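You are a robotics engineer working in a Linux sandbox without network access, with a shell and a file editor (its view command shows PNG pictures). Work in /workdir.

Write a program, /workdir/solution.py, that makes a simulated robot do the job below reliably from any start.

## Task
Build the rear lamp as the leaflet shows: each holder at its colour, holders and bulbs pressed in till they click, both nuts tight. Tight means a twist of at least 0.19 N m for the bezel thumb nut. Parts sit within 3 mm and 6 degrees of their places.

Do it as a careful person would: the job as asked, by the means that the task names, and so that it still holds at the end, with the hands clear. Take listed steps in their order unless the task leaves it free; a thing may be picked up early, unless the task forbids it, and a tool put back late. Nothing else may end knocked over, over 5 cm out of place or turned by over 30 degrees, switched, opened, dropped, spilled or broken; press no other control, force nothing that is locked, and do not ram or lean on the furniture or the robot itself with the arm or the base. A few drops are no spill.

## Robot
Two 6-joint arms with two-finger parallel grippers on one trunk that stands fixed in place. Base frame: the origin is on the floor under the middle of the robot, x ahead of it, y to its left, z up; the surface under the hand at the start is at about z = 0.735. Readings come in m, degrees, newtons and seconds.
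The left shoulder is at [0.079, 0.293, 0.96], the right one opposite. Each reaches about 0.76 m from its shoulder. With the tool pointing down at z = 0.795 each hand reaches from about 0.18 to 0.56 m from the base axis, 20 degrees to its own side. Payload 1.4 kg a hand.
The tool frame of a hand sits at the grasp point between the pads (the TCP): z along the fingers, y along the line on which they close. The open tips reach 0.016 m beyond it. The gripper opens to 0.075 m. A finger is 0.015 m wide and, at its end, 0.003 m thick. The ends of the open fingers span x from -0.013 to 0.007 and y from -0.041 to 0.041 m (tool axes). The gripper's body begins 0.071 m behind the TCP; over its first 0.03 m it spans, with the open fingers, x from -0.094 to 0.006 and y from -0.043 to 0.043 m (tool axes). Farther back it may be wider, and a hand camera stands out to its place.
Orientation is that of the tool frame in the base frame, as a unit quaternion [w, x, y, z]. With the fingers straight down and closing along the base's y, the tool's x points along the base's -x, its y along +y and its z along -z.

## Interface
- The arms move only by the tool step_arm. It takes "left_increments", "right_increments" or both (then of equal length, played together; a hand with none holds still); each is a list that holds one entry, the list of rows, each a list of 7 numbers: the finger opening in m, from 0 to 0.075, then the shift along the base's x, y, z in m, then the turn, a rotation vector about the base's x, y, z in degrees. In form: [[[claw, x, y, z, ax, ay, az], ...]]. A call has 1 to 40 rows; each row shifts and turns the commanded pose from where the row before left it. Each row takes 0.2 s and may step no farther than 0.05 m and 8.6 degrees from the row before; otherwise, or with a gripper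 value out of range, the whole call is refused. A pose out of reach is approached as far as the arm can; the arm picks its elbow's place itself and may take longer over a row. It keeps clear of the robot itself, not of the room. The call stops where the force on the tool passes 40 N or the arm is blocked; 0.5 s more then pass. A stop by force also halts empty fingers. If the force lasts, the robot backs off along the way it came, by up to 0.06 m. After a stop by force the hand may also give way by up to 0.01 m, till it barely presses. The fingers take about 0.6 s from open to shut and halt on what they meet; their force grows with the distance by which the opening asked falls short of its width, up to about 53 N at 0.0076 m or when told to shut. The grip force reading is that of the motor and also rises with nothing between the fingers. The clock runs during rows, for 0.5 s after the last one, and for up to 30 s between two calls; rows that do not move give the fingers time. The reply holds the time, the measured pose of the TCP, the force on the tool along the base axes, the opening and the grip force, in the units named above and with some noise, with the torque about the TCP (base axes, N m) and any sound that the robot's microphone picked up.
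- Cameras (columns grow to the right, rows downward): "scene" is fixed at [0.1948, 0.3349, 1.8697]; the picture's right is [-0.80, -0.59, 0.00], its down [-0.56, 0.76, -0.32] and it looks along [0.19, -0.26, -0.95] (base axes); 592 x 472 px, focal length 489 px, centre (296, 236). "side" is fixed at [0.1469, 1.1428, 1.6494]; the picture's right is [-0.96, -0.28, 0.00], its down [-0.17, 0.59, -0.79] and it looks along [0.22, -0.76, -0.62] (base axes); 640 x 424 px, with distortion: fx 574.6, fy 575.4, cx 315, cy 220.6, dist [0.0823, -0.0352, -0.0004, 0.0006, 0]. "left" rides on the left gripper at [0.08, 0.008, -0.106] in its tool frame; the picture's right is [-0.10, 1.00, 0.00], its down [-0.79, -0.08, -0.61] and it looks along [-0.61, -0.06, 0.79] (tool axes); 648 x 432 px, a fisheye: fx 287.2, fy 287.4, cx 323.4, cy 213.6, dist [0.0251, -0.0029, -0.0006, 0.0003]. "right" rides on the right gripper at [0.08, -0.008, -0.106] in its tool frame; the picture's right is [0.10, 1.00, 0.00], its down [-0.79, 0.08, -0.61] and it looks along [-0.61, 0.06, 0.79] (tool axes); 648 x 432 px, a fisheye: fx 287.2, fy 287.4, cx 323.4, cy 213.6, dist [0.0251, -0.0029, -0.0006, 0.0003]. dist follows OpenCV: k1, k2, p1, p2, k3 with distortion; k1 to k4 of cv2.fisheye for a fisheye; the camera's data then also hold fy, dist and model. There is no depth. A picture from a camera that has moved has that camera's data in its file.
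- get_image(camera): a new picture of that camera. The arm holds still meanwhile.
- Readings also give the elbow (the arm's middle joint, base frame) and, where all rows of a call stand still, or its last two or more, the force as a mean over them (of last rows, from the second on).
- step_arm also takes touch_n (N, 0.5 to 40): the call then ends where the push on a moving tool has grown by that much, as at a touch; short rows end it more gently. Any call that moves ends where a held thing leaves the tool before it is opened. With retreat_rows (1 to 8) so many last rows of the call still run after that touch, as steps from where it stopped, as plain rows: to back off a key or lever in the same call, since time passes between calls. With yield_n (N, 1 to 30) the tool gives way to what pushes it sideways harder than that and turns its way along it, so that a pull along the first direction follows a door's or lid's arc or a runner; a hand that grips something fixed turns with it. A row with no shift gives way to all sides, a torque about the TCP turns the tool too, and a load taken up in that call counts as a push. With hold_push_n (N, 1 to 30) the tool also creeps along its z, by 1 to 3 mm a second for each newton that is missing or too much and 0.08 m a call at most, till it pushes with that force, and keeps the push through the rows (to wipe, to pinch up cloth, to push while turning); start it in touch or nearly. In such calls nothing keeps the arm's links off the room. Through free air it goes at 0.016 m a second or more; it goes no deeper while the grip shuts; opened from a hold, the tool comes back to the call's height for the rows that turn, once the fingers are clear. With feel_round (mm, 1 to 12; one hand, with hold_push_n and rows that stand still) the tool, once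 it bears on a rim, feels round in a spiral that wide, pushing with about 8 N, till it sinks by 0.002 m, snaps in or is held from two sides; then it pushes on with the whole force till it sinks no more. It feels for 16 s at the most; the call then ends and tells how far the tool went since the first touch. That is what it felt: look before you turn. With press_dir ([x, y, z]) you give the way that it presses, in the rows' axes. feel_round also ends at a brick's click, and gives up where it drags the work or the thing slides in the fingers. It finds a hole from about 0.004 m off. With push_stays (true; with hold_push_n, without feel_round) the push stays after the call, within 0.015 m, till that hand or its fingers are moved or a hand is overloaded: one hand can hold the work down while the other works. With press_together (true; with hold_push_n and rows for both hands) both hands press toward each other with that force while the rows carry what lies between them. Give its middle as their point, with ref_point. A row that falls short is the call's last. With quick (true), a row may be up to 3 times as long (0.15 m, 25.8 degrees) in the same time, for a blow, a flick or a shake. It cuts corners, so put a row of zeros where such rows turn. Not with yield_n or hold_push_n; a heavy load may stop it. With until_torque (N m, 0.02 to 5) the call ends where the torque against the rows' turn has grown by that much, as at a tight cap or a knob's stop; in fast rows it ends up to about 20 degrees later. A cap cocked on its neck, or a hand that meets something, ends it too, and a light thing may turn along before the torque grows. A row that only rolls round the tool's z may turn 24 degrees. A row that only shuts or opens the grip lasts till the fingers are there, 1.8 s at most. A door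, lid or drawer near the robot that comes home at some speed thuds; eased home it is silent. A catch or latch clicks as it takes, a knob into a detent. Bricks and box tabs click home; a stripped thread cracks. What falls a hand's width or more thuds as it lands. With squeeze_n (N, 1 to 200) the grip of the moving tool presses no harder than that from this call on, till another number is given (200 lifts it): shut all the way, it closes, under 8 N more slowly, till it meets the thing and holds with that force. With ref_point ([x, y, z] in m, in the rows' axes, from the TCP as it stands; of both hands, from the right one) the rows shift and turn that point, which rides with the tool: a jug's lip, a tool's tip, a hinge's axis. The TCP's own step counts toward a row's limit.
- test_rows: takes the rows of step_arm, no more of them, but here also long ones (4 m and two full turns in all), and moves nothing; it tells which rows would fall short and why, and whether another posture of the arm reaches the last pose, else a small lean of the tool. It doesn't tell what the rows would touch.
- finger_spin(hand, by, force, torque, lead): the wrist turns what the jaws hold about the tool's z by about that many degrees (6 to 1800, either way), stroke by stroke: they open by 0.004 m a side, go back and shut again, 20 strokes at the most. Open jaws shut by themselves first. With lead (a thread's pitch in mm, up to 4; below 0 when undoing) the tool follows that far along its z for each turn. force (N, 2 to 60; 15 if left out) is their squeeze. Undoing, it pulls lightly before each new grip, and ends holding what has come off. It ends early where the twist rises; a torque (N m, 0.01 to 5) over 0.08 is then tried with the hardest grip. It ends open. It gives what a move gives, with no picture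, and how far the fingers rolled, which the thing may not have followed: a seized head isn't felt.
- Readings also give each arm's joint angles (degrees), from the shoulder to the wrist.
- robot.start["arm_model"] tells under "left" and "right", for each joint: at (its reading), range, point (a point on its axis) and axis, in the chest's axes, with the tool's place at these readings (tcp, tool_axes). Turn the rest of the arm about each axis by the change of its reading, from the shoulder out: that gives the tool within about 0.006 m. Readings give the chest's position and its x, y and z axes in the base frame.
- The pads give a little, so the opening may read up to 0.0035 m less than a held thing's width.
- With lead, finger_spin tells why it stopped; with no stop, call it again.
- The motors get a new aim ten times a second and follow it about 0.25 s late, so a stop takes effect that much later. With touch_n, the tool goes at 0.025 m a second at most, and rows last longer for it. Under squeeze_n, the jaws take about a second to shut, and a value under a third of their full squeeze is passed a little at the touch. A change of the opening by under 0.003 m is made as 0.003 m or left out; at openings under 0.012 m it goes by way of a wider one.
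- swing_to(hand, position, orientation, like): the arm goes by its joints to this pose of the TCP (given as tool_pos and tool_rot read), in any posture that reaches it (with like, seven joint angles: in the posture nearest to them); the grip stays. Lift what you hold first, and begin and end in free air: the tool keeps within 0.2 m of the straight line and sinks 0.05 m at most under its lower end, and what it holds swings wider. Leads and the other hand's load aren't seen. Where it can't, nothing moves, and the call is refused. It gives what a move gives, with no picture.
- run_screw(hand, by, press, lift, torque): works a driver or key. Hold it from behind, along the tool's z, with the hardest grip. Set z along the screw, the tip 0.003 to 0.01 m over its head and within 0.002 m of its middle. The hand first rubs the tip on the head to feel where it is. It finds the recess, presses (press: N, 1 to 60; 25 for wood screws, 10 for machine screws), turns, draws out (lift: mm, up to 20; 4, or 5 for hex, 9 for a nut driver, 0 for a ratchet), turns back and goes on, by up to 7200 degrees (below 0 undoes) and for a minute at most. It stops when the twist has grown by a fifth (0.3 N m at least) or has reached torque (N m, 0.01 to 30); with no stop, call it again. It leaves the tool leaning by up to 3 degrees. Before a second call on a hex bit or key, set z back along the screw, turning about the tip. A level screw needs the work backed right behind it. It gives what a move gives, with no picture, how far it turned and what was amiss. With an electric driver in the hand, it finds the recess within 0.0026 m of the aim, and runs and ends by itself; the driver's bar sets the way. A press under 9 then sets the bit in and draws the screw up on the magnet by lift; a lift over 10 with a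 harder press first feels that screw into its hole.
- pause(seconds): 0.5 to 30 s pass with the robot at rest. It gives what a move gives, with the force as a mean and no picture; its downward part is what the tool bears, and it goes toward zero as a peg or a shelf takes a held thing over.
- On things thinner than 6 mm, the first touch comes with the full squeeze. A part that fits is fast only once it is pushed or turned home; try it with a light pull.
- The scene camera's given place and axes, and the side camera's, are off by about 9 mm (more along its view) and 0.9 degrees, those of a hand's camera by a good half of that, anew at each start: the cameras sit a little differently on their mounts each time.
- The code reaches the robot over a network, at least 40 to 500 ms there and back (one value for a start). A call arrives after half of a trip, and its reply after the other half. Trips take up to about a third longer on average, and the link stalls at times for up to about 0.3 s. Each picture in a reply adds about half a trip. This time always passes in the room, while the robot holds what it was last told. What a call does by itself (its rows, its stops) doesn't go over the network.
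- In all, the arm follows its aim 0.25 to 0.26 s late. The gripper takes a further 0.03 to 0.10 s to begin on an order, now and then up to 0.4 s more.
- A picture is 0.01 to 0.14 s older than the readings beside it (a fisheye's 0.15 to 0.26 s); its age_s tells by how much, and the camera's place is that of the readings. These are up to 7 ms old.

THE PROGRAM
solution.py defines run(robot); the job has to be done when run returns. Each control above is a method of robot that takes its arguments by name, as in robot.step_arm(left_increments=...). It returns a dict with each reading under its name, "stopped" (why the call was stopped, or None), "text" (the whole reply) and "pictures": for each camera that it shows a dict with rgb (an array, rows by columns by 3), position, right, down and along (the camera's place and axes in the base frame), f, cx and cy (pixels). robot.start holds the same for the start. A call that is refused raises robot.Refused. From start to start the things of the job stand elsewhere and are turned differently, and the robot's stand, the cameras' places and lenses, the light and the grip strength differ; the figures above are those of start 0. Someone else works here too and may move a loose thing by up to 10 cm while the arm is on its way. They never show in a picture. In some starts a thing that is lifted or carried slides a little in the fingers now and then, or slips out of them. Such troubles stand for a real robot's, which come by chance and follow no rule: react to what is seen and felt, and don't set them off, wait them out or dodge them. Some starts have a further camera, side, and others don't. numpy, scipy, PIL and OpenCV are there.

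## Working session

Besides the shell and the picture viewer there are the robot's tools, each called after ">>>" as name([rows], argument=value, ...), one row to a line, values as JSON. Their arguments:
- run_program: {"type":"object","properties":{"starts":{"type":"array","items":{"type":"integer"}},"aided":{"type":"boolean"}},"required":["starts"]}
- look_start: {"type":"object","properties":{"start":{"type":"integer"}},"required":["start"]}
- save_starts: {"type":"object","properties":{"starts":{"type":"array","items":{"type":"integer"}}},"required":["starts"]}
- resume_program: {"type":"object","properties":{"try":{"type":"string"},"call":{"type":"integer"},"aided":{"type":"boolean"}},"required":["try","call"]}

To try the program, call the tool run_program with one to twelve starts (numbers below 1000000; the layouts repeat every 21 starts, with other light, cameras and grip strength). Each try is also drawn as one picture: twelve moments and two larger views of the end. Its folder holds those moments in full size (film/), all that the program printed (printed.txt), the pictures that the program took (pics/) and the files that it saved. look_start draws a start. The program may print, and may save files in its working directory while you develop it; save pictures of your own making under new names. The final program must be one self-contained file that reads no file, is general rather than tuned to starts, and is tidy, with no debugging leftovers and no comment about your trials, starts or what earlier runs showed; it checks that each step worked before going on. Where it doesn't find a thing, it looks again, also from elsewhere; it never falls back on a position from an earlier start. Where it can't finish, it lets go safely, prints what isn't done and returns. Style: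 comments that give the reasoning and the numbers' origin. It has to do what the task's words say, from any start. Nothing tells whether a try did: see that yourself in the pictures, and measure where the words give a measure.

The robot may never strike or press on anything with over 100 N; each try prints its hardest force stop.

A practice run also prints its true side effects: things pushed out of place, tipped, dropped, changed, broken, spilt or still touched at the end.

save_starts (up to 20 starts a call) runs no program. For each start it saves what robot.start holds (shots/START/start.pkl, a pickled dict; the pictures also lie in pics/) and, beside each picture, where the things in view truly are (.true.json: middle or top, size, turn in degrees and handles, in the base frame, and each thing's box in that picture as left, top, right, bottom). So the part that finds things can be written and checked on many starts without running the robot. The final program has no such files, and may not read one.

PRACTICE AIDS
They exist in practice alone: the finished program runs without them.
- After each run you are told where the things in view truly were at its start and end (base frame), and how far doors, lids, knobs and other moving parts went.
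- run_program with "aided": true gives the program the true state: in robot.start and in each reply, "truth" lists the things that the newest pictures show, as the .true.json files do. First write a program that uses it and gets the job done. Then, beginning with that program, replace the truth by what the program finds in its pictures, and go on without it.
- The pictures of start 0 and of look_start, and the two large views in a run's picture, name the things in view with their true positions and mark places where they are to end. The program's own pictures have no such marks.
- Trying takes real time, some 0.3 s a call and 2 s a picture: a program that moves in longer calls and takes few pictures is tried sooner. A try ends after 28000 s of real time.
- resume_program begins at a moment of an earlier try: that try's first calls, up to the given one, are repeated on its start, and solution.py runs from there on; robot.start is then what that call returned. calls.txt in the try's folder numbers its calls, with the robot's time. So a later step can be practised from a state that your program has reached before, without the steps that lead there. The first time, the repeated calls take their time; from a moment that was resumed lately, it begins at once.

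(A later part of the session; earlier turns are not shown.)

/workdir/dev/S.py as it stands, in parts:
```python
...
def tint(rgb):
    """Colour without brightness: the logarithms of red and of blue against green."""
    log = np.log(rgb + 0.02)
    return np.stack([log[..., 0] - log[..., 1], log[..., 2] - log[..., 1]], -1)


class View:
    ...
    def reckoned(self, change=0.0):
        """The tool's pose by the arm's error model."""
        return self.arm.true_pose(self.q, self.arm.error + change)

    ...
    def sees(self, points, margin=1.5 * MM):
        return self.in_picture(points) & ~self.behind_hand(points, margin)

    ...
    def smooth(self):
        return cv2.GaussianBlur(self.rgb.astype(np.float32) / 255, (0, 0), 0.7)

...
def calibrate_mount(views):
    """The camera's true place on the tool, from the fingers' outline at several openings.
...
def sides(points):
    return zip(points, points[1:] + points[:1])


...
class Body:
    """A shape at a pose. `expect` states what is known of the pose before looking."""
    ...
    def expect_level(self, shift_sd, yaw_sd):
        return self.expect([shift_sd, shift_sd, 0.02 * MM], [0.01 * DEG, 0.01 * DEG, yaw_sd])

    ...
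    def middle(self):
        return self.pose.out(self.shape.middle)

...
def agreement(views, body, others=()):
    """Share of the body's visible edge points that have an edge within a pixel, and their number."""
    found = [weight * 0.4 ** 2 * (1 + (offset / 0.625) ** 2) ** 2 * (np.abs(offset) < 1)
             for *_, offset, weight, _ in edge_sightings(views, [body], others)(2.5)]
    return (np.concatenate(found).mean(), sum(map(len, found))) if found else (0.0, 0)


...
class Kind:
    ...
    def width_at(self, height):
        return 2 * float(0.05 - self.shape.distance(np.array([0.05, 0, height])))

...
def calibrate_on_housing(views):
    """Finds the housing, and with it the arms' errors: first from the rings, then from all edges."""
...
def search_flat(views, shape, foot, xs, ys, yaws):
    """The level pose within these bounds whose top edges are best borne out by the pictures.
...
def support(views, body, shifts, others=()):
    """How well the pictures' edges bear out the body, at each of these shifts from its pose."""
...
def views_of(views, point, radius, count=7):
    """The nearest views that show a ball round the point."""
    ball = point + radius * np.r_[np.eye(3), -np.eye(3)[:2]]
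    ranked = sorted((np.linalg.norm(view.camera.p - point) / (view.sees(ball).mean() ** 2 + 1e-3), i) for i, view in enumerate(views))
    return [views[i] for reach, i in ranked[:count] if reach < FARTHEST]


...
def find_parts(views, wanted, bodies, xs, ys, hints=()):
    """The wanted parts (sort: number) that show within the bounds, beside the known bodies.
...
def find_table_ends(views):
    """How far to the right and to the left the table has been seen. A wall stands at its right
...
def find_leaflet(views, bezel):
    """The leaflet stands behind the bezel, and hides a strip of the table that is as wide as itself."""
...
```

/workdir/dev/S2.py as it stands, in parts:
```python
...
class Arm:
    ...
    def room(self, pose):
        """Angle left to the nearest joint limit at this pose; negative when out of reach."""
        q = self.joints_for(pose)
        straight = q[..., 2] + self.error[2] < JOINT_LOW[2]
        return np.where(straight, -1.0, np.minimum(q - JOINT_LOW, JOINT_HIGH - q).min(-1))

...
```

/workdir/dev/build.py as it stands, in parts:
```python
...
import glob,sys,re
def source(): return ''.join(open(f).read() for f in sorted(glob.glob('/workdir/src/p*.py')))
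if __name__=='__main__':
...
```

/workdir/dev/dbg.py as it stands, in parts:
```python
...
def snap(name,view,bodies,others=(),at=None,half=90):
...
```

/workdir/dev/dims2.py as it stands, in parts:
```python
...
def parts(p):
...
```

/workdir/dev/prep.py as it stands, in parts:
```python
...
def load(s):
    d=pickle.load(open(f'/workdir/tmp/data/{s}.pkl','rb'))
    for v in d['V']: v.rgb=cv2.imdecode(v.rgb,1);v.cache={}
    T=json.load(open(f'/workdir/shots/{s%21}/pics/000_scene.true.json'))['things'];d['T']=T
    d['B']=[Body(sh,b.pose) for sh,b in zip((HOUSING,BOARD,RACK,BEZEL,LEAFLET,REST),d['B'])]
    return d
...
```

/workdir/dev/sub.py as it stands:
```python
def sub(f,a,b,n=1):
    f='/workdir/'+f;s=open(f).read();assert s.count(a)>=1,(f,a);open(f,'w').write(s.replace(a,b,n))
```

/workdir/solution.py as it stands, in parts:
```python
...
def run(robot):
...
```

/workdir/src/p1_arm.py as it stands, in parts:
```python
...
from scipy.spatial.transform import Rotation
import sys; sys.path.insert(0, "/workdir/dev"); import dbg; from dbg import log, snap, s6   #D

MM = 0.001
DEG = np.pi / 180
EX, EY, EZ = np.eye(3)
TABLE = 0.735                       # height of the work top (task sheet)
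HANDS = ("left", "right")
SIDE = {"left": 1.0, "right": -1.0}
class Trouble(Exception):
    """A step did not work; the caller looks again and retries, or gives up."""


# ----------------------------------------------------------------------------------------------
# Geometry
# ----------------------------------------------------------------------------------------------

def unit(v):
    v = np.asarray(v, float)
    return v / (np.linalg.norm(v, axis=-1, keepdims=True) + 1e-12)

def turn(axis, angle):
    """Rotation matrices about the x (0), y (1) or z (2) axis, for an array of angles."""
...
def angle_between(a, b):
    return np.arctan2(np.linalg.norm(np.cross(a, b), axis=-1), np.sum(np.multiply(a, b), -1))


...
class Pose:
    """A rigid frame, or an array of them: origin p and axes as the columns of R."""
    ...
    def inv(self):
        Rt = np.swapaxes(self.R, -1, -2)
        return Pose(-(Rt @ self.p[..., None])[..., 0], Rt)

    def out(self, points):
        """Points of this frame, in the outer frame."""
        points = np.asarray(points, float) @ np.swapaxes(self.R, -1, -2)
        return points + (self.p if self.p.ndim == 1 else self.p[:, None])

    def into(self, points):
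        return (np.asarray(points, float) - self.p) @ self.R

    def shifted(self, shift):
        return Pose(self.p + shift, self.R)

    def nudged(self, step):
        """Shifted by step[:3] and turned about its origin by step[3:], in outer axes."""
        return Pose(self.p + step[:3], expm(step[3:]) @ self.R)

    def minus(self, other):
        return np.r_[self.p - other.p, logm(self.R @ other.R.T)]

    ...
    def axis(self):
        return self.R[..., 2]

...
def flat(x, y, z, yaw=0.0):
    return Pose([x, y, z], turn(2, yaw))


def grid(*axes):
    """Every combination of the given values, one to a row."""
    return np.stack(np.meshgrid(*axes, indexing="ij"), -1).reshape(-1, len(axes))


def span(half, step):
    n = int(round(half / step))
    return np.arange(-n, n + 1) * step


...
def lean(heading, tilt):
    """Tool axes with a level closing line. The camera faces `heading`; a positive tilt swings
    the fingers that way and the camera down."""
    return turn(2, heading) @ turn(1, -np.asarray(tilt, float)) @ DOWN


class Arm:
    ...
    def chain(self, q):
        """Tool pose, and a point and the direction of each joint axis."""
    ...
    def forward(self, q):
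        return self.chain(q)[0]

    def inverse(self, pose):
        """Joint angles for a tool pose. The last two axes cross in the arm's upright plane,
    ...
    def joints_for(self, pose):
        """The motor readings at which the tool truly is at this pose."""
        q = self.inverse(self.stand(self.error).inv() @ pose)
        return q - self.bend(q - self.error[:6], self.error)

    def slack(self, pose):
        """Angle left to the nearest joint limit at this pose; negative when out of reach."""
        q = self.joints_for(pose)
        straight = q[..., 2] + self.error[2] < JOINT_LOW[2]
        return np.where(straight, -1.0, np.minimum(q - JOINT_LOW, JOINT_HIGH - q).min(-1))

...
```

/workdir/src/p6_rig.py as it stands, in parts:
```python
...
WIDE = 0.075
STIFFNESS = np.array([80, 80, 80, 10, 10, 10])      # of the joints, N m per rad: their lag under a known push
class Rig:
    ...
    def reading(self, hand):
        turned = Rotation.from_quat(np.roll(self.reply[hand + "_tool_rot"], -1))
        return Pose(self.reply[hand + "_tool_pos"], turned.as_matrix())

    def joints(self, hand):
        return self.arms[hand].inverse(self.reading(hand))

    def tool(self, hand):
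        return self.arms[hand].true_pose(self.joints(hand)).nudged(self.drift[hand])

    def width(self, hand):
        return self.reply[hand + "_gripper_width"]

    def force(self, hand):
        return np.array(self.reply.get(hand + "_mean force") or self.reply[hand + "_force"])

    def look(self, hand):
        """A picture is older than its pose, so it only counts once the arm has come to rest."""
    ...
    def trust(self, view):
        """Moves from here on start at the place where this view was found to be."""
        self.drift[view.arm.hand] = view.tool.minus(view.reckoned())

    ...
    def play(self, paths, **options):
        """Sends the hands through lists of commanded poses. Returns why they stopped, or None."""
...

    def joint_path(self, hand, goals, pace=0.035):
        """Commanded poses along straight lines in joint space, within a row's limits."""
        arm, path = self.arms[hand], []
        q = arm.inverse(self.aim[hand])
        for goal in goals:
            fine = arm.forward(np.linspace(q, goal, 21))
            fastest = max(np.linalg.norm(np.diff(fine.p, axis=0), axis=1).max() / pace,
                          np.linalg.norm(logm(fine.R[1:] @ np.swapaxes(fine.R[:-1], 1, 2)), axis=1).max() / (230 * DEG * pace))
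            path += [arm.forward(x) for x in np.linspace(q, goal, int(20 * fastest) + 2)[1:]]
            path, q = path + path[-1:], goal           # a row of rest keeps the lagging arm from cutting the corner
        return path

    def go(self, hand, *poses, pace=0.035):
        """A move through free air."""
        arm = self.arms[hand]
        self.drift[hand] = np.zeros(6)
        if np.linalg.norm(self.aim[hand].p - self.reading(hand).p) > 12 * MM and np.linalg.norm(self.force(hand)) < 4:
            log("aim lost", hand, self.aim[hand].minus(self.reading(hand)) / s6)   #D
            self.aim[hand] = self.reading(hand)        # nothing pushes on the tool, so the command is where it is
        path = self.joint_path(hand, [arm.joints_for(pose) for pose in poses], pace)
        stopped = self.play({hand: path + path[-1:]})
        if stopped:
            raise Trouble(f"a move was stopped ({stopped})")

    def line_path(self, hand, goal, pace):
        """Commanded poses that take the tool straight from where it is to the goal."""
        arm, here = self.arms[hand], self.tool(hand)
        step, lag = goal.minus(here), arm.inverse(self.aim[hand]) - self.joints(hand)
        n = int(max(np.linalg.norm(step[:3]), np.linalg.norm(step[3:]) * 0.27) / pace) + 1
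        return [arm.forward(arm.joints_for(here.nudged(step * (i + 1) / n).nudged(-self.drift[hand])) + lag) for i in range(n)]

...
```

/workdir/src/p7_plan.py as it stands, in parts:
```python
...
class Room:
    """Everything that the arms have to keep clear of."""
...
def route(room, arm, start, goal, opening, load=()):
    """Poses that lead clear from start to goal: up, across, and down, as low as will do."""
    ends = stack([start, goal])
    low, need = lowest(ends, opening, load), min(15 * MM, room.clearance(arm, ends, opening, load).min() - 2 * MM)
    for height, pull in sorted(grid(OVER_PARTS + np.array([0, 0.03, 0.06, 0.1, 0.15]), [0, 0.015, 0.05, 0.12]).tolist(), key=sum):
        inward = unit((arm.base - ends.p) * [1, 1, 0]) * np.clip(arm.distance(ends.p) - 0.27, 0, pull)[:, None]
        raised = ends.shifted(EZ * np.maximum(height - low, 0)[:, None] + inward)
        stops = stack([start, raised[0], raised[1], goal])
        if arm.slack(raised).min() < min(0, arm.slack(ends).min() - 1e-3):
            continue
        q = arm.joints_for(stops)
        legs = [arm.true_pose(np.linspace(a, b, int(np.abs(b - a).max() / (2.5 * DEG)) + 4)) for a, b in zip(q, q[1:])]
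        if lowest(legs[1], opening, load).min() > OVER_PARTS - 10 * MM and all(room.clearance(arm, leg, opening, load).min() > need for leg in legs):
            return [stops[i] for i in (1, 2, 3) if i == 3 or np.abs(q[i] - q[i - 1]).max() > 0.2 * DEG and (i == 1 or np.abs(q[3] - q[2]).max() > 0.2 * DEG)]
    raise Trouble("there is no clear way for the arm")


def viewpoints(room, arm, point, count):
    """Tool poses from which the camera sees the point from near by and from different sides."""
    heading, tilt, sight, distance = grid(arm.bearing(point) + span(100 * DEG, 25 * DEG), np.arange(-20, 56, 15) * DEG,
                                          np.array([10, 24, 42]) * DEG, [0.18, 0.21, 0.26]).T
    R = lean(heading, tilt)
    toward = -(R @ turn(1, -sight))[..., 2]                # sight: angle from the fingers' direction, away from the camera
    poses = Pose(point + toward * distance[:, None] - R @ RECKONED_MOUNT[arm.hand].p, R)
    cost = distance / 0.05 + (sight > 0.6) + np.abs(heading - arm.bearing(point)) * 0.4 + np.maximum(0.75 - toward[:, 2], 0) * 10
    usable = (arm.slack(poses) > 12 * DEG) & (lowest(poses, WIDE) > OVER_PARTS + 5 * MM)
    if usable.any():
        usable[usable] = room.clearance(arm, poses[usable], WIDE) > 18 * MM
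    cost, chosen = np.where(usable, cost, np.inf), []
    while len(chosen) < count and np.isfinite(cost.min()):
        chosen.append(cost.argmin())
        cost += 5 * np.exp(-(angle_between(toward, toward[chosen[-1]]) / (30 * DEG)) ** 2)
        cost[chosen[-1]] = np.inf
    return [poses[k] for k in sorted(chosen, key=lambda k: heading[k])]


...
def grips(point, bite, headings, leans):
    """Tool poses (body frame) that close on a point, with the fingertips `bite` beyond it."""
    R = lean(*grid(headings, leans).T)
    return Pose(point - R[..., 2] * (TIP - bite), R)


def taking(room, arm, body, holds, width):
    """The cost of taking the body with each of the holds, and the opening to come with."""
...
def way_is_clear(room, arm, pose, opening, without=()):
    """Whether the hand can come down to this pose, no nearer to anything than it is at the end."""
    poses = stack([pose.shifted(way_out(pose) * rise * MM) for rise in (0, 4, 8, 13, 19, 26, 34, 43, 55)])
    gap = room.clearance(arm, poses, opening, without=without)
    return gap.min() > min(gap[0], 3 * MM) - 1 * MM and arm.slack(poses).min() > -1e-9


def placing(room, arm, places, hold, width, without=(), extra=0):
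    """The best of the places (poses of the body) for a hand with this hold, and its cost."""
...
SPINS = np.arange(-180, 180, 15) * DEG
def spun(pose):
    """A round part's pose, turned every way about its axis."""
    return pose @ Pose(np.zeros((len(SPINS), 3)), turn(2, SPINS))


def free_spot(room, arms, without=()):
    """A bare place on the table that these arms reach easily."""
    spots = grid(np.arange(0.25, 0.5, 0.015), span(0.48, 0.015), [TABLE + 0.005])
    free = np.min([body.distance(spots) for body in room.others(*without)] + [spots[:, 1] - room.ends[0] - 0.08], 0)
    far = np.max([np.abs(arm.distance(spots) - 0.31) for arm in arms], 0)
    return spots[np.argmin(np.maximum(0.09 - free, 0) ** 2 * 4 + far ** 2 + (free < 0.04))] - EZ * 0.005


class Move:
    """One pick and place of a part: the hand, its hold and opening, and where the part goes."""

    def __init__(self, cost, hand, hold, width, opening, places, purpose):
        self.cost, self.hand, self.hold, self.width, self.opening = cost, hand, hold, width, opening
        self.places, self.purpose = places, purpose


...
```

View /workdir/start0/pics/000_scene.png

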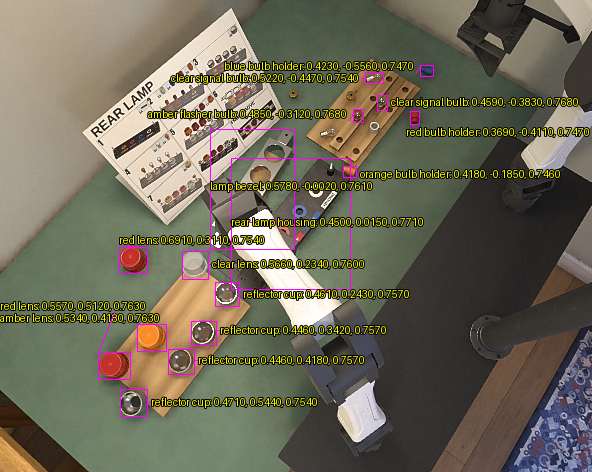

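```bash
cd /workdir && cat > dev/e1.py <<'EOF'
from sub import sub
P='/workdir/src/'
# --- rig: lag, pushing with lag, re-sync
sub(P+'p6_rig.py','''        self.drift[hand] = np.zeros(6)
        if np.linalg.norm(self.aim[hand].p - self.reading(hand).p) > 12 * MM and np.linalg.norm(self.force(hand)) < 4:
            log("aim lost", hand, self.aim[hand].minus(self.reading(hand)) / s6)   #D
            self.aim[hand] = self.reading(hand)        # nothing pushes on the tool, so the command is where it is
        path = self.joint_path(hand, [arm.joints_for(pose) for pose in poses], pace)
        stopped = self.play({hand: path + path[-1:]})
        if stopped:
            raise Trouble(f"a move was stopped ({stopped})")
''','''        self.drift[hand] = np.zeros(6)
        path = self.joint_path(hand, [arm.joints_for(pose) for pose in poses], pace)
        self.run({hand: path + path[-1:]})
        if np.abs(self.lag(hand)).max() > 3 * DEG:     # more than friction: the robot has reset its command
            log("aim lost", hand, self.lag(hand) / DEG)   #D
            self.aim[hand] = self.reading(hand)
''')
sub(P+'p6_rig.py','''    def joint_path(''','''    def run(self, paths, **options):
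        """As play, for moves that nothing should stop."""
        stopped = self.play(paths, **options)
        if stopped:
            raise Trouble(f"a move was stopped ({stopped})")

    def joint_path(''')
s=open(P+'p6_rig.py').read()
a=s.index('    def line_path(');s=s[:a]+'''    def command_for(self, hand, pose, lag):
        arm = self.arms[hand]
        return arm.forward(arm.joints_for(pose.nudged(-self.drift[hand])) + lag)

    def line(self, hand, goal, pace=0.01):
        """Takes the tool straight to the goal. Friction keeps each joint behind its command by
        about as much as on the last move, provided that it goes on the same way."""
        lag = self.lag(hand)
        path = [self.command_for(hand, pose, lag) for pose in between(self.tool(hand), goal, pace)]
        self.run({hand: path + path[-1:]})

    def push(self, hand, pose, lag, newtons, point):
        """Leads the tool to this pose and pushes down through this point. The joints are springs,
        so each is commanded past its place by its own share of the load."""
        _, pivots, axes = self.arms[hand].chain(self.joints(hand))
        wind = np.sum(axes * np.cross(point - pivots, -EZ * newtons), -1) / STIFFNESS
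        path = between(self.aim[hand], self.command_for(hand, pose, lag + wind), 4 * MM)
        return self.play({hand: path + path[-1:] * 2})

    def set_fingers(self, hand, opening, **options):
        self.opening[hand] = float(np.clip(opening, 0, WIDE))
        self.play({hand: [self.aim[hand]] * 3}, **options)


def between(start, goal, pace):
    """Even steps from one pose to another; a turn counts as if on a lever of 0.27 m."""
    step = goal.minus(start)
    n = int(max(np.linalg.norm(step[:3]), np.linalg.norm(step[3:]) * 0.27) / pace) + 1
    return [start.nudged(step * (i + 1) / n) for i in range(n)]


'''
s=s.replace('''    def width(self''','''    def lag(self, hand):
        return self.arms[hand].inverse(self.aim[hand]) - self.joints(hand)

    def width(self''')
open(P+'p6_rig.py','w').write(s)
# --- planning
sub(P+'p7_plan.py','''def viewpoints(room, arm, point, count):
    """Tool poses from which the camera sees the point from near by and from different sides."""''','''def viewpoints(room, arm, point, count, seen_from=()):
    """Tool poses from which the camera sees the point from near by, and from other sides than
    those it has been seen from."""''')
sub(P+'p7_plan.py','''    cost, chosen = np.where(usable, cost, np.inf), []
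    while len(chosen) < count and np.isfinite(cost.min()):
        chosen.append(cost.argmin())
        cost += 5 * np.exp(-(angle_between(toward, toward[chosen[-1]]) / (30 * DEG)) ** 2)
''','''    sameness = lambda direction: 5 * np.exp(-(angle_between(toward, direction) / (30 * DEG)) ** 2)
    cost, chosen = np.where(usable, cost, np.inf) + sum(sameness(eye - point) for eye in seen_from), []
    while len(chosen) < count and np.isfinite(cost.min()):
        chosen.append(cost.argmin())
        cost += sameness(toward[chosen[-1]])
''')
s=open(P+'p7_plan.py').read()
a=s.index('class Move:');s=s[:a]+'''class Grip:
    """How a hand takes a body: the tool's pose in the body's frame, the body's width there, and the
    opening to come with. `final` tells whether a part can go into the lamp in this grip."""

    def __init__(self, hand, hold, width, opening, final=False):
        self.hand, self.hold, self.width, self.opening, self.final = hand, hold, width, opening, final


# The most that the tool may lean while a part goes home: presses need the force in line with the
# wrist, and a nut is turned about the tool's z. A bulb can also be stood loosely in its holder.
MOST_LEAN = {"holder": 11 * DEG, "bulb": 11 * DEG, "cup": 46 * DEG, "lens": 46 * DEG, "nut": 0.1 * DEG}


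def finishers(arms, kind, seat):
    """The arms that reach a seat with the tool upright."""
    return [arm for arm in arms if arm.slack(spun(seat) @ grips(EZ * kind.grips[0], kind.bite, [0], [0])[0]).max() > 5 * DEG]


def relay_spot(room, arms, arm, part, seat):
    """Where this arm can set a part down for the arm that will finish with it."""
    able = finishers(arms, part.kind, seat) or [arm]
    return free_spot(room, [arm, arm if arm in able else able[0]], [part])


def plan_grip(room, arms, part, seat):
    """The best next grip on a part: one that serves at its seat too, else one that brings it to a
    bare place on the table, standing if it can, where it can be taken anew."""
    kind, least, best = part.kind, np.inf, None
    part.pose = Pose(part.pose.p, turn(2, np.arctan2(*part.pose.axis[1::-1])) @ turn(1, np.arccos(np.clip(part.pose.axis[2], -1, 1))))
    leans, headings = np.arange(-180, 180, 5) * DEG, np.arange(0, 360, 10) * DEG
    styles = [(0, kind.grips[0], kind.bite), (1, kind.grips[0], 3 * MM)] + [(1.5, height, 4.5 * MM) for height in kind.grips[1:]]
    for arm in sorted(arms, key=lambda arm: arm.distance(part.pose.p)):
        spot = relay_spot(room, arms, arm, part, seat)
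        for odd, height, bite in styles:
            if odd >= least:
                continue
            holds, width, final = grips(EZ * height, bite, headings, leans), kind.width_at(height), height == kind.grips[0]
            cost, opening = taking(room, arm, part, holds, width)
            cost = (cost + odd).reshape(len(headings), len(leans))
            for j in np.argsort(cost.min(0)):
                usable = [i * len(leans) + j for i in np.argsort(cost[:, j])[:4] if cost[i, j] < least]
                k = next((k for k in usable if way_is_clear(room, arm, part.pose @ holds[k], opening[k])), None)
                if k is not None:
                    grip = Grip(arm.hand, holds[k], width, opening[k], final)
                    total = cost.flat[k] + plan_place(room, arm, part, grip, seat, spot, least - cost.flat[k])[0]
                    if total < least:
                        least, best = total, grip
    if best is None:
        raise Trouble(f"the fingers cannot get at the {part}")
    log("grip", best.hand, "cost", least, "tilt", np.arccos(-(part.pose @ best.hold).axis[2]) / DEG, "opening", best.opening / MM)   #D
    return best


def plan_place(room, arm, part, grip, seat, spot, limit=np.inf, leeway=0):
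    """Where this grip best brings the part: the cost, the purpose, and the part's pose there."""
    square = Pose(R=turn(2, np.arctan2(grip.hold.R[0, 1], grip.hold.R[1, 1])))      # the closing line along the part's y
    hold, best = square @ grip.hold, (np.inf, None, None)
    for purpose, price, places, extra in destinations(arm, part.kind, grip.final, seat, spot, np.arctan2(hold.axis[0], -hold.axis[2]), leeway):
        if price < min(limit, best[0]):
            cost, place = placing(room, arm, places, hold, grip.width, [part], extra)
            if price + cost < best[0]:
                best = price + cost, purpose, place @ square
    return best


def destinations(arm, kind, final, seat, spot, leaning, leeway):
    """Where a hold with this lean can bring a part: purpose, its price, the poses, their own prices."""
    if final and abs(leaning) < MOST_LEAN[kind.name] + leeway:
        yield "home", abs(leaning), spun(seat), 0
    elif final and kind.name == "bulb" and abs(leaning) < 66 * DEG:
        yield "loose", 1.5 + (leaning < 0), spun(seat), 0       # leaning backward, the globe hides the holder
    if kind.name != "bulb" and abs(leaning) < 66 * DEG:
        yield "stand", 2.5 + 20 * leeway, spun(Pose(spot)), 0
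    if abs(leaning) > 25 * DEG:
        R = turn(2, SPINS) @ turn(1, np.sign(leaning) * kind.lies)
        middles = spot + EZ * -((kind.skin - kind.middle) @ R[0, 2]).min()
        places = Pose(middles - R @ kind.middle, R)
        after = Pose(places.p, lean(np.arctan2(R[:, 1, 2], R[:, 0, 2]), -35 * DEG))       # the hold that will stand it up
        yield "lay", 5.5 + 20 * leeway, places, np.where(arm.slack(after) > 8 * DEG, 0, 4)


'''
open(P+'p7_plan.py','w').write(s)
EOF
cd dev && python3 e1.py && cat sub.py && cat > ../src/p8_eyes.py <<'EOF'
# ----------------------------------------------------------------------------------------------
# The work place: getting about in it, and keeping track of what is where
# ----------------------------------------------------------------------------------------------

OTHER = {"left": "right", "right": "left"}
PARK = {hand: Pose([0.30, 0.35 * SIDE[hand], 0.95], lean(0, 0)) for hand in HANDS}

# First views of the left hand (mirrored for the right): bearing from the shoulder, distance, height,
# heading against that bearing, tilt. They see the middle of the table while every joint takes
# several angles, and stay over it, clear of whatever stands at its ends and its back.
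FIRST_VIEWS = ((-30, 0.42, 0.87, 90, -30), (-45, 0.40, 0.87, 75, 30), (-40, 0.42, 0.87, 45, 30), (-50, 0.52, 0.90, 45, 20),
               (-35, 0.38, 0.87, 30, 30), (-30, 0.54, 0.87, 30, 20), (-25, 0.50, 0.87, 0, 10), (-5, 0.38, 0.87, 30, -10),
               (0, 0.46, 0.87, -30, 10), (5, 0.48, 0.87, -90, 0))
ACROSS = -np.pi / 2 + span(20 * DEG, 0.7 * DEG)       # long things lie roughly along the table
DEPTHS = (0.22, 0.80)                                 # the part of the table's depth that the arms reach


class Bench:
    def __init__(self, robot):
        self.rig, self.room = Rig(robot), Room()
        self.arms = self.rig.arms
        self.parked, self.housing, self.bezel = set(), None, None
        self.fitted = {}                 # body in the lamp -> its pose in the housing's frame

    def park(self, hand):
        if hand not in self.parked:
            self.travel(hand, PARK[hand], alone=False)
            self.parked.add(hand)

    def travel(self, hand, goal, load=(), alone=True):
        """Takes a hand to a pose by a clear way, with the other one out of the way."""
        if alone:
            self.park(OTHER[hand])
        self.parked.discard(hand)
        opening = max(self.rig.opening[hand], self.rig.width(hand))
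        self.rig.go(hand, *route(self.room, self.arms[hand], self.rig.tool(hand), goal, opening, load))

    def first_views(self, hand):
        """Calibrates a hand's camera on its fingers, over bare table, and takes the first views."""
        rig, arm, side = self.rig, self.arms[hand], SIDE[hand]
        place = np.array([0.27, side * 0.1, 0.86])
        rig.go(hand, Pose(place, lean(arm.bearing(place), -25 * DEG)))
        fingers, views = [], []
        for opening in (0.03, 0.055, WIDE):
            rig.set_fingers(hand, opening)
            fingers.append(rig.look(hand))
        arm.table_tint = np.median(tint(fingers[-1].smooth())[60:200, 200:450].reshape(-1, 2), 0)
        rig.mount[hand], share = calibrate_mount(fingers)
        log(hand, "mount", share, rig.mount[hand].minus(RECKONED_MOUNT[hand]) / s6)   #D
        for bearing, distance, z, heading, tilt in FIRST_VIEWS:
            place = np.r_[(arm.base + distance * turn(2, side * bearing * DEG)[:, 0])[:2], z]
            rig.go(hand, Pose(place, lean(side * (bearing + heading) * DEG, tilt * DEG)))
            views.append(rig.look(hand))
        rig.go(hand, PARK[hand])
        return views

    def survey(self):
        """Finds the furniture, calibrates the arms on it, and then finds the parts."""
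        for hand in HANDS:
            self.rig.go(hand, PARK[hand])
        views = [view for hand in HANDS for view in self.first_views(hand)]
        self.parked, arms = set(HANDS), list(self.arms.values())
        self.housing = calibrate_on_housing(views)
        for view in views:
            view.put(view.reckoned())
        self.bezel = search_flat(views, BEZEL, TABLE + BEZEL_LIES * MM, (0.5, 0.72), (-0.2, 0.2), ACROSS)
        furniture = [self.housing, self.bezel, search_flat(views, BOARD, TABLE, (0.4, 0.62), (0.2, 0.55), ACROSS),
                     search_flat(views, RACK, TABLE, (0.4, 0.62), (-0.55, -0.2), np.r_[ACROSS, ACROSS + np.pi])]
        fit(views, furniture, arms=arms, reaches=(3, 3, 2))
        rest = Body(REST, flat(*self.bezel.pose.p[:2], TABLE, self.bezel.pose.yaw))
        self.room.bodies, self.room.ends = furniture + [find_leaflet(views, self.bezel), rest], find_table_ends(views)
        log("ends", self.room.ends, [(b.pose.p * 1000, round(b.pose.yaw / DEG)) for b in self.room.bodies])   #D
        self.cover(views, (0.36, 0.69), self.room.ends + [0.09, -0.09])
        fit(views, furniture, arms=arms, reaches=(3, 2))
        log("survey", len(views), np.std([v.tool.minus(v.reckoned()) for v in views], 0) / s6, [round(agreement(views[::2], b)[0], 2) for b in furniture])   #D
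        self.take_stock(views, DEPTHS, self.room.ends + [0.02, -0.02])

    def cover(self, views, xs, ys, count=3):
        """Adds views until each place within the bounds shows in several from near by."""
        spaced = lambda ends: np.linspace(*ends, int(np.ceil(np.ptp(ends) / 0.115)) + 1)
        points = grid(spaced(ys), spaced(xs), [TABLE + 0.02])[:, [1, 0, 2]]
        for point in points if self.rig.tool("left").p[1] > 0.3 else points[::-1]:
            if all(body.pose.into(point)[1] < -0.02 or abs(body.pose.into(point)[0]) > 0.23 for body in self.room.bodies if body.shape is LEAFLET):
                self.look_round(views, point, count)
        return views

    def look_round(self, views, point, count):
        arm, ball = self.arms["left" if point[1] > 0 else "right"], point + 0.03 * np.r_[np.eye(3)[:2], -np.eye(3)[:2]]
        eyes = [view.camera.p for view in views if np.linalg.norm(view.camera.p - point) < 0.27 and view.sees(ball).all()]
        self.rig.opening[arm.hand] = WIDE
        for pose in viewpoints(self.room, arm, point, count - len(eyes), eyes) if len(eyes) < count else ():
            try:
                self.travel(arm.hand, pose)
            except NoWay:
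                continue
            views.append(self.rig.look(arm.hand))
        return views

    def loose(self):
        return [body for body in self.room.bodies if isinstance(body, Part) and body not in self.fitted]

    def take_stock(self, views, xs, ys, hints=()):
        """Replaces what was known of the loose parts within the bounds by what the views show."""
        gone = [part for part in self.loose() if xs[0] < part.middle[0] < xs[1] and ys[0] < part.middle[1] < ys[1]]
        self.room.bodies = self.room.others(*gone)
        wanted = {sort: number - sum(isinstance(body, Part) and body.sort == sort for body in self.room.bodies) for sort, number in STOCK.items()}
        found = find_parts(views, wanted, self.room.bodies, xs, ys, [*gone, *hints])
        self.room.bodies += found
        for p in found: log("  found", p, p.middle * 1000, "tilt", np.arccos(p.pose.axis[2]) / DEG, "merit", p.merit, [p.pose.minus(g.pose)[:3] * 1000 for g in gone if g.sort == p.sort][:1])   #D
        return found

    def register(self, views):
        """Lines fresh views up on the furniture near them, which may itself have crept a little."""
        near = [body.expect_level(1 * MM, 0.3 * DEG) for body in self.room.bodies if body.shape in (HOUSING, BOARD, RACK)
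                and min(body.distance(view.camera.p) for view in views) < 0.25]
        near = [body for body in near if agreement(views, body, self.room.bodies)[0] > 0.15]
        if near:
            fit(views, near, self.room.bodies, (3, 2))
        self.ride()

    def ride(self):
        for body, place in self.fitted.items():
            body.pose = self.housing.pose @ place

    def search(self, centre, half):
        """Looks afresh at a square of the table."""
        xs = np.clip(centre[0] + np.array([-half, half]), *DEPTHS)
        ys = np.clip(centre[1] + np.array([-half, half]), *(self.room.ends + [0.02, -0.02]))
        views = self.look_round([], centre, 4) if half < 0.06 else self.cover([], xs + [0.04, -0.04], ys + [0.04, -0.04], 4)
        if len(views) < 2:
            raise Trouble("the cameras cannot get a look at the place")
        self.register(views)
        found = self.take_stock(views, xs, ys)
        for p in found[:2]: [snap(f"insp{i}", v, [p], self.room.bodies, p.middle, 50) for i, v in enumerate(views_of(views, p.middle, 0.01, 2))]   #D
        return found

    def find(self, sort, skip=0):
        """A loose part of this sort, just seen from close by. It is looked for where it last was,
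        then round there (someone may have moved it by 0.1 m), then all over the table."""
        last = self.housing.pose.p
        for half in (0.14, 1.0, None):
            known = sorted((part for part in self.loose() if part.sort == sort), key=lambda part: np.linalg.norm(part.middle - last))
            if known:
                last = known[skip % len(known)].middle
                for part in self.search(last, 0.045):
                    if part.sort == sort:
                        return part
            if half:
                self.search(last, half)
        raise Missing(f"no {sort[1]} {sort[0]} is to be found")

    def sight(self, hand, bodies, view=None, hidden_by=()):
        """Finds from one picture where the tool is against these bodies, and how well they show."""
        view, others = view or self.rig.look(hand), [*self.room.bodies, *hidden_by]
        view.put(self.rig.tool(hand))
        shifts = grid(span(5 * MM, 1 * MM), span(5 * MM, 1 * MM), [0])
        score = sum(support([view], body, shifts, others) for body in bodies) - 0.003 * np.linalg.norm(shifts, axis=1) / MM
        view.put(view.tool.shifted(-shifts[score.argmax()]))
        before = self.rig.tool(hand).inv() @ bodies[0].pose   #D
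        fit([view], bodies, others, (3, 2))
        self.rig.trust(view)
        self.ride()
        shown = agreement([view], bodies[0], others)
        log("sight", shown[0], shown[1], "drift", self.rig.drift[hand] / s6, "moved in tool", (view.tool.inv() @ bodies[0].pose).minus(before) / s6)   #D
        snap("sight", view, [*bodies, *hidden_by], others, view.tool.out([0, 0, 0.035]), 110)   #D
        return shown[0]


EOF
python3 - <<'EOF'
import sys; sys.path.insert(0,'/workdir/dev')
from sub import sub
P='/workdir/src/'
sub(P+'p1_arm.py','''    """A step did not work; the caller looks again and retries, or gives up."""
''','''    """A step did not work; the caller looks again and retries, or gives up."""


class NoWay(Trouble):
    """No clear way was found for a move, so nothing has moved."""


class Missing(Trouble):
    """A thing was not found anywhere on the table."""
''')
sub(P+'p7_plan.py','raise Trouble("there is no clear way','raise NoWay("there is no clear way')
EOF
```

```text
Traceback (most recent call last):
  File "/workdir/dev/e1.py", line 4, in <module>
    sub(P+'p6_rig.py','''        self.drift[hand] = np.zeros(6)
    ~~~^^^^^^^^^^^^^^^^^^^^^^^^^^^^^^^^^^^^^^^^^^^^^^^^^^^^^^^^
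  File "/workdir/dev/sub.py", line 2, in sub
    f='/workdir/'+f;s=open(f).read();assert s.count(a)>=1,(f,a);open(f,'w').write(s.replace(a,b,n))
                      ~~~~^^^
FileNotFoundError: [Errno 2] No such file or directory: '/workdir//workdir/src/p6_rig.py'
Traceback (most recent call last):
  File "<stdin>", line 4, in <module>
  File "/workdir/dev/sub.py", line 2, in sub
    f='/workdir/'+f;s=open(f).read();assert s.count(a)>=1,(f,a);open(f,'w').write(s.replace(a,b,n))
                      ~~~~^^^
FileNotFoundError: [Errno 2] No such file or directory: '/workdir//workdir/src/p1_arm.py'
```

```bash
cd /workdir/dev && sed -i "s#f='/workdir/'+f#f=f if f[0]=='/' else '/workdir/'+f#" sub.py && python3 e1.py && ls -t /tmp/bash_jobs.$UID/ | head -3; for d in $(ls -t /tmp/bash_jobs.$UID/ | head -3); do ls /tmp/bash_jobs.$UID/$d; done
```

```text
736228de8d33
pid
stderr
stdout
waiter
```

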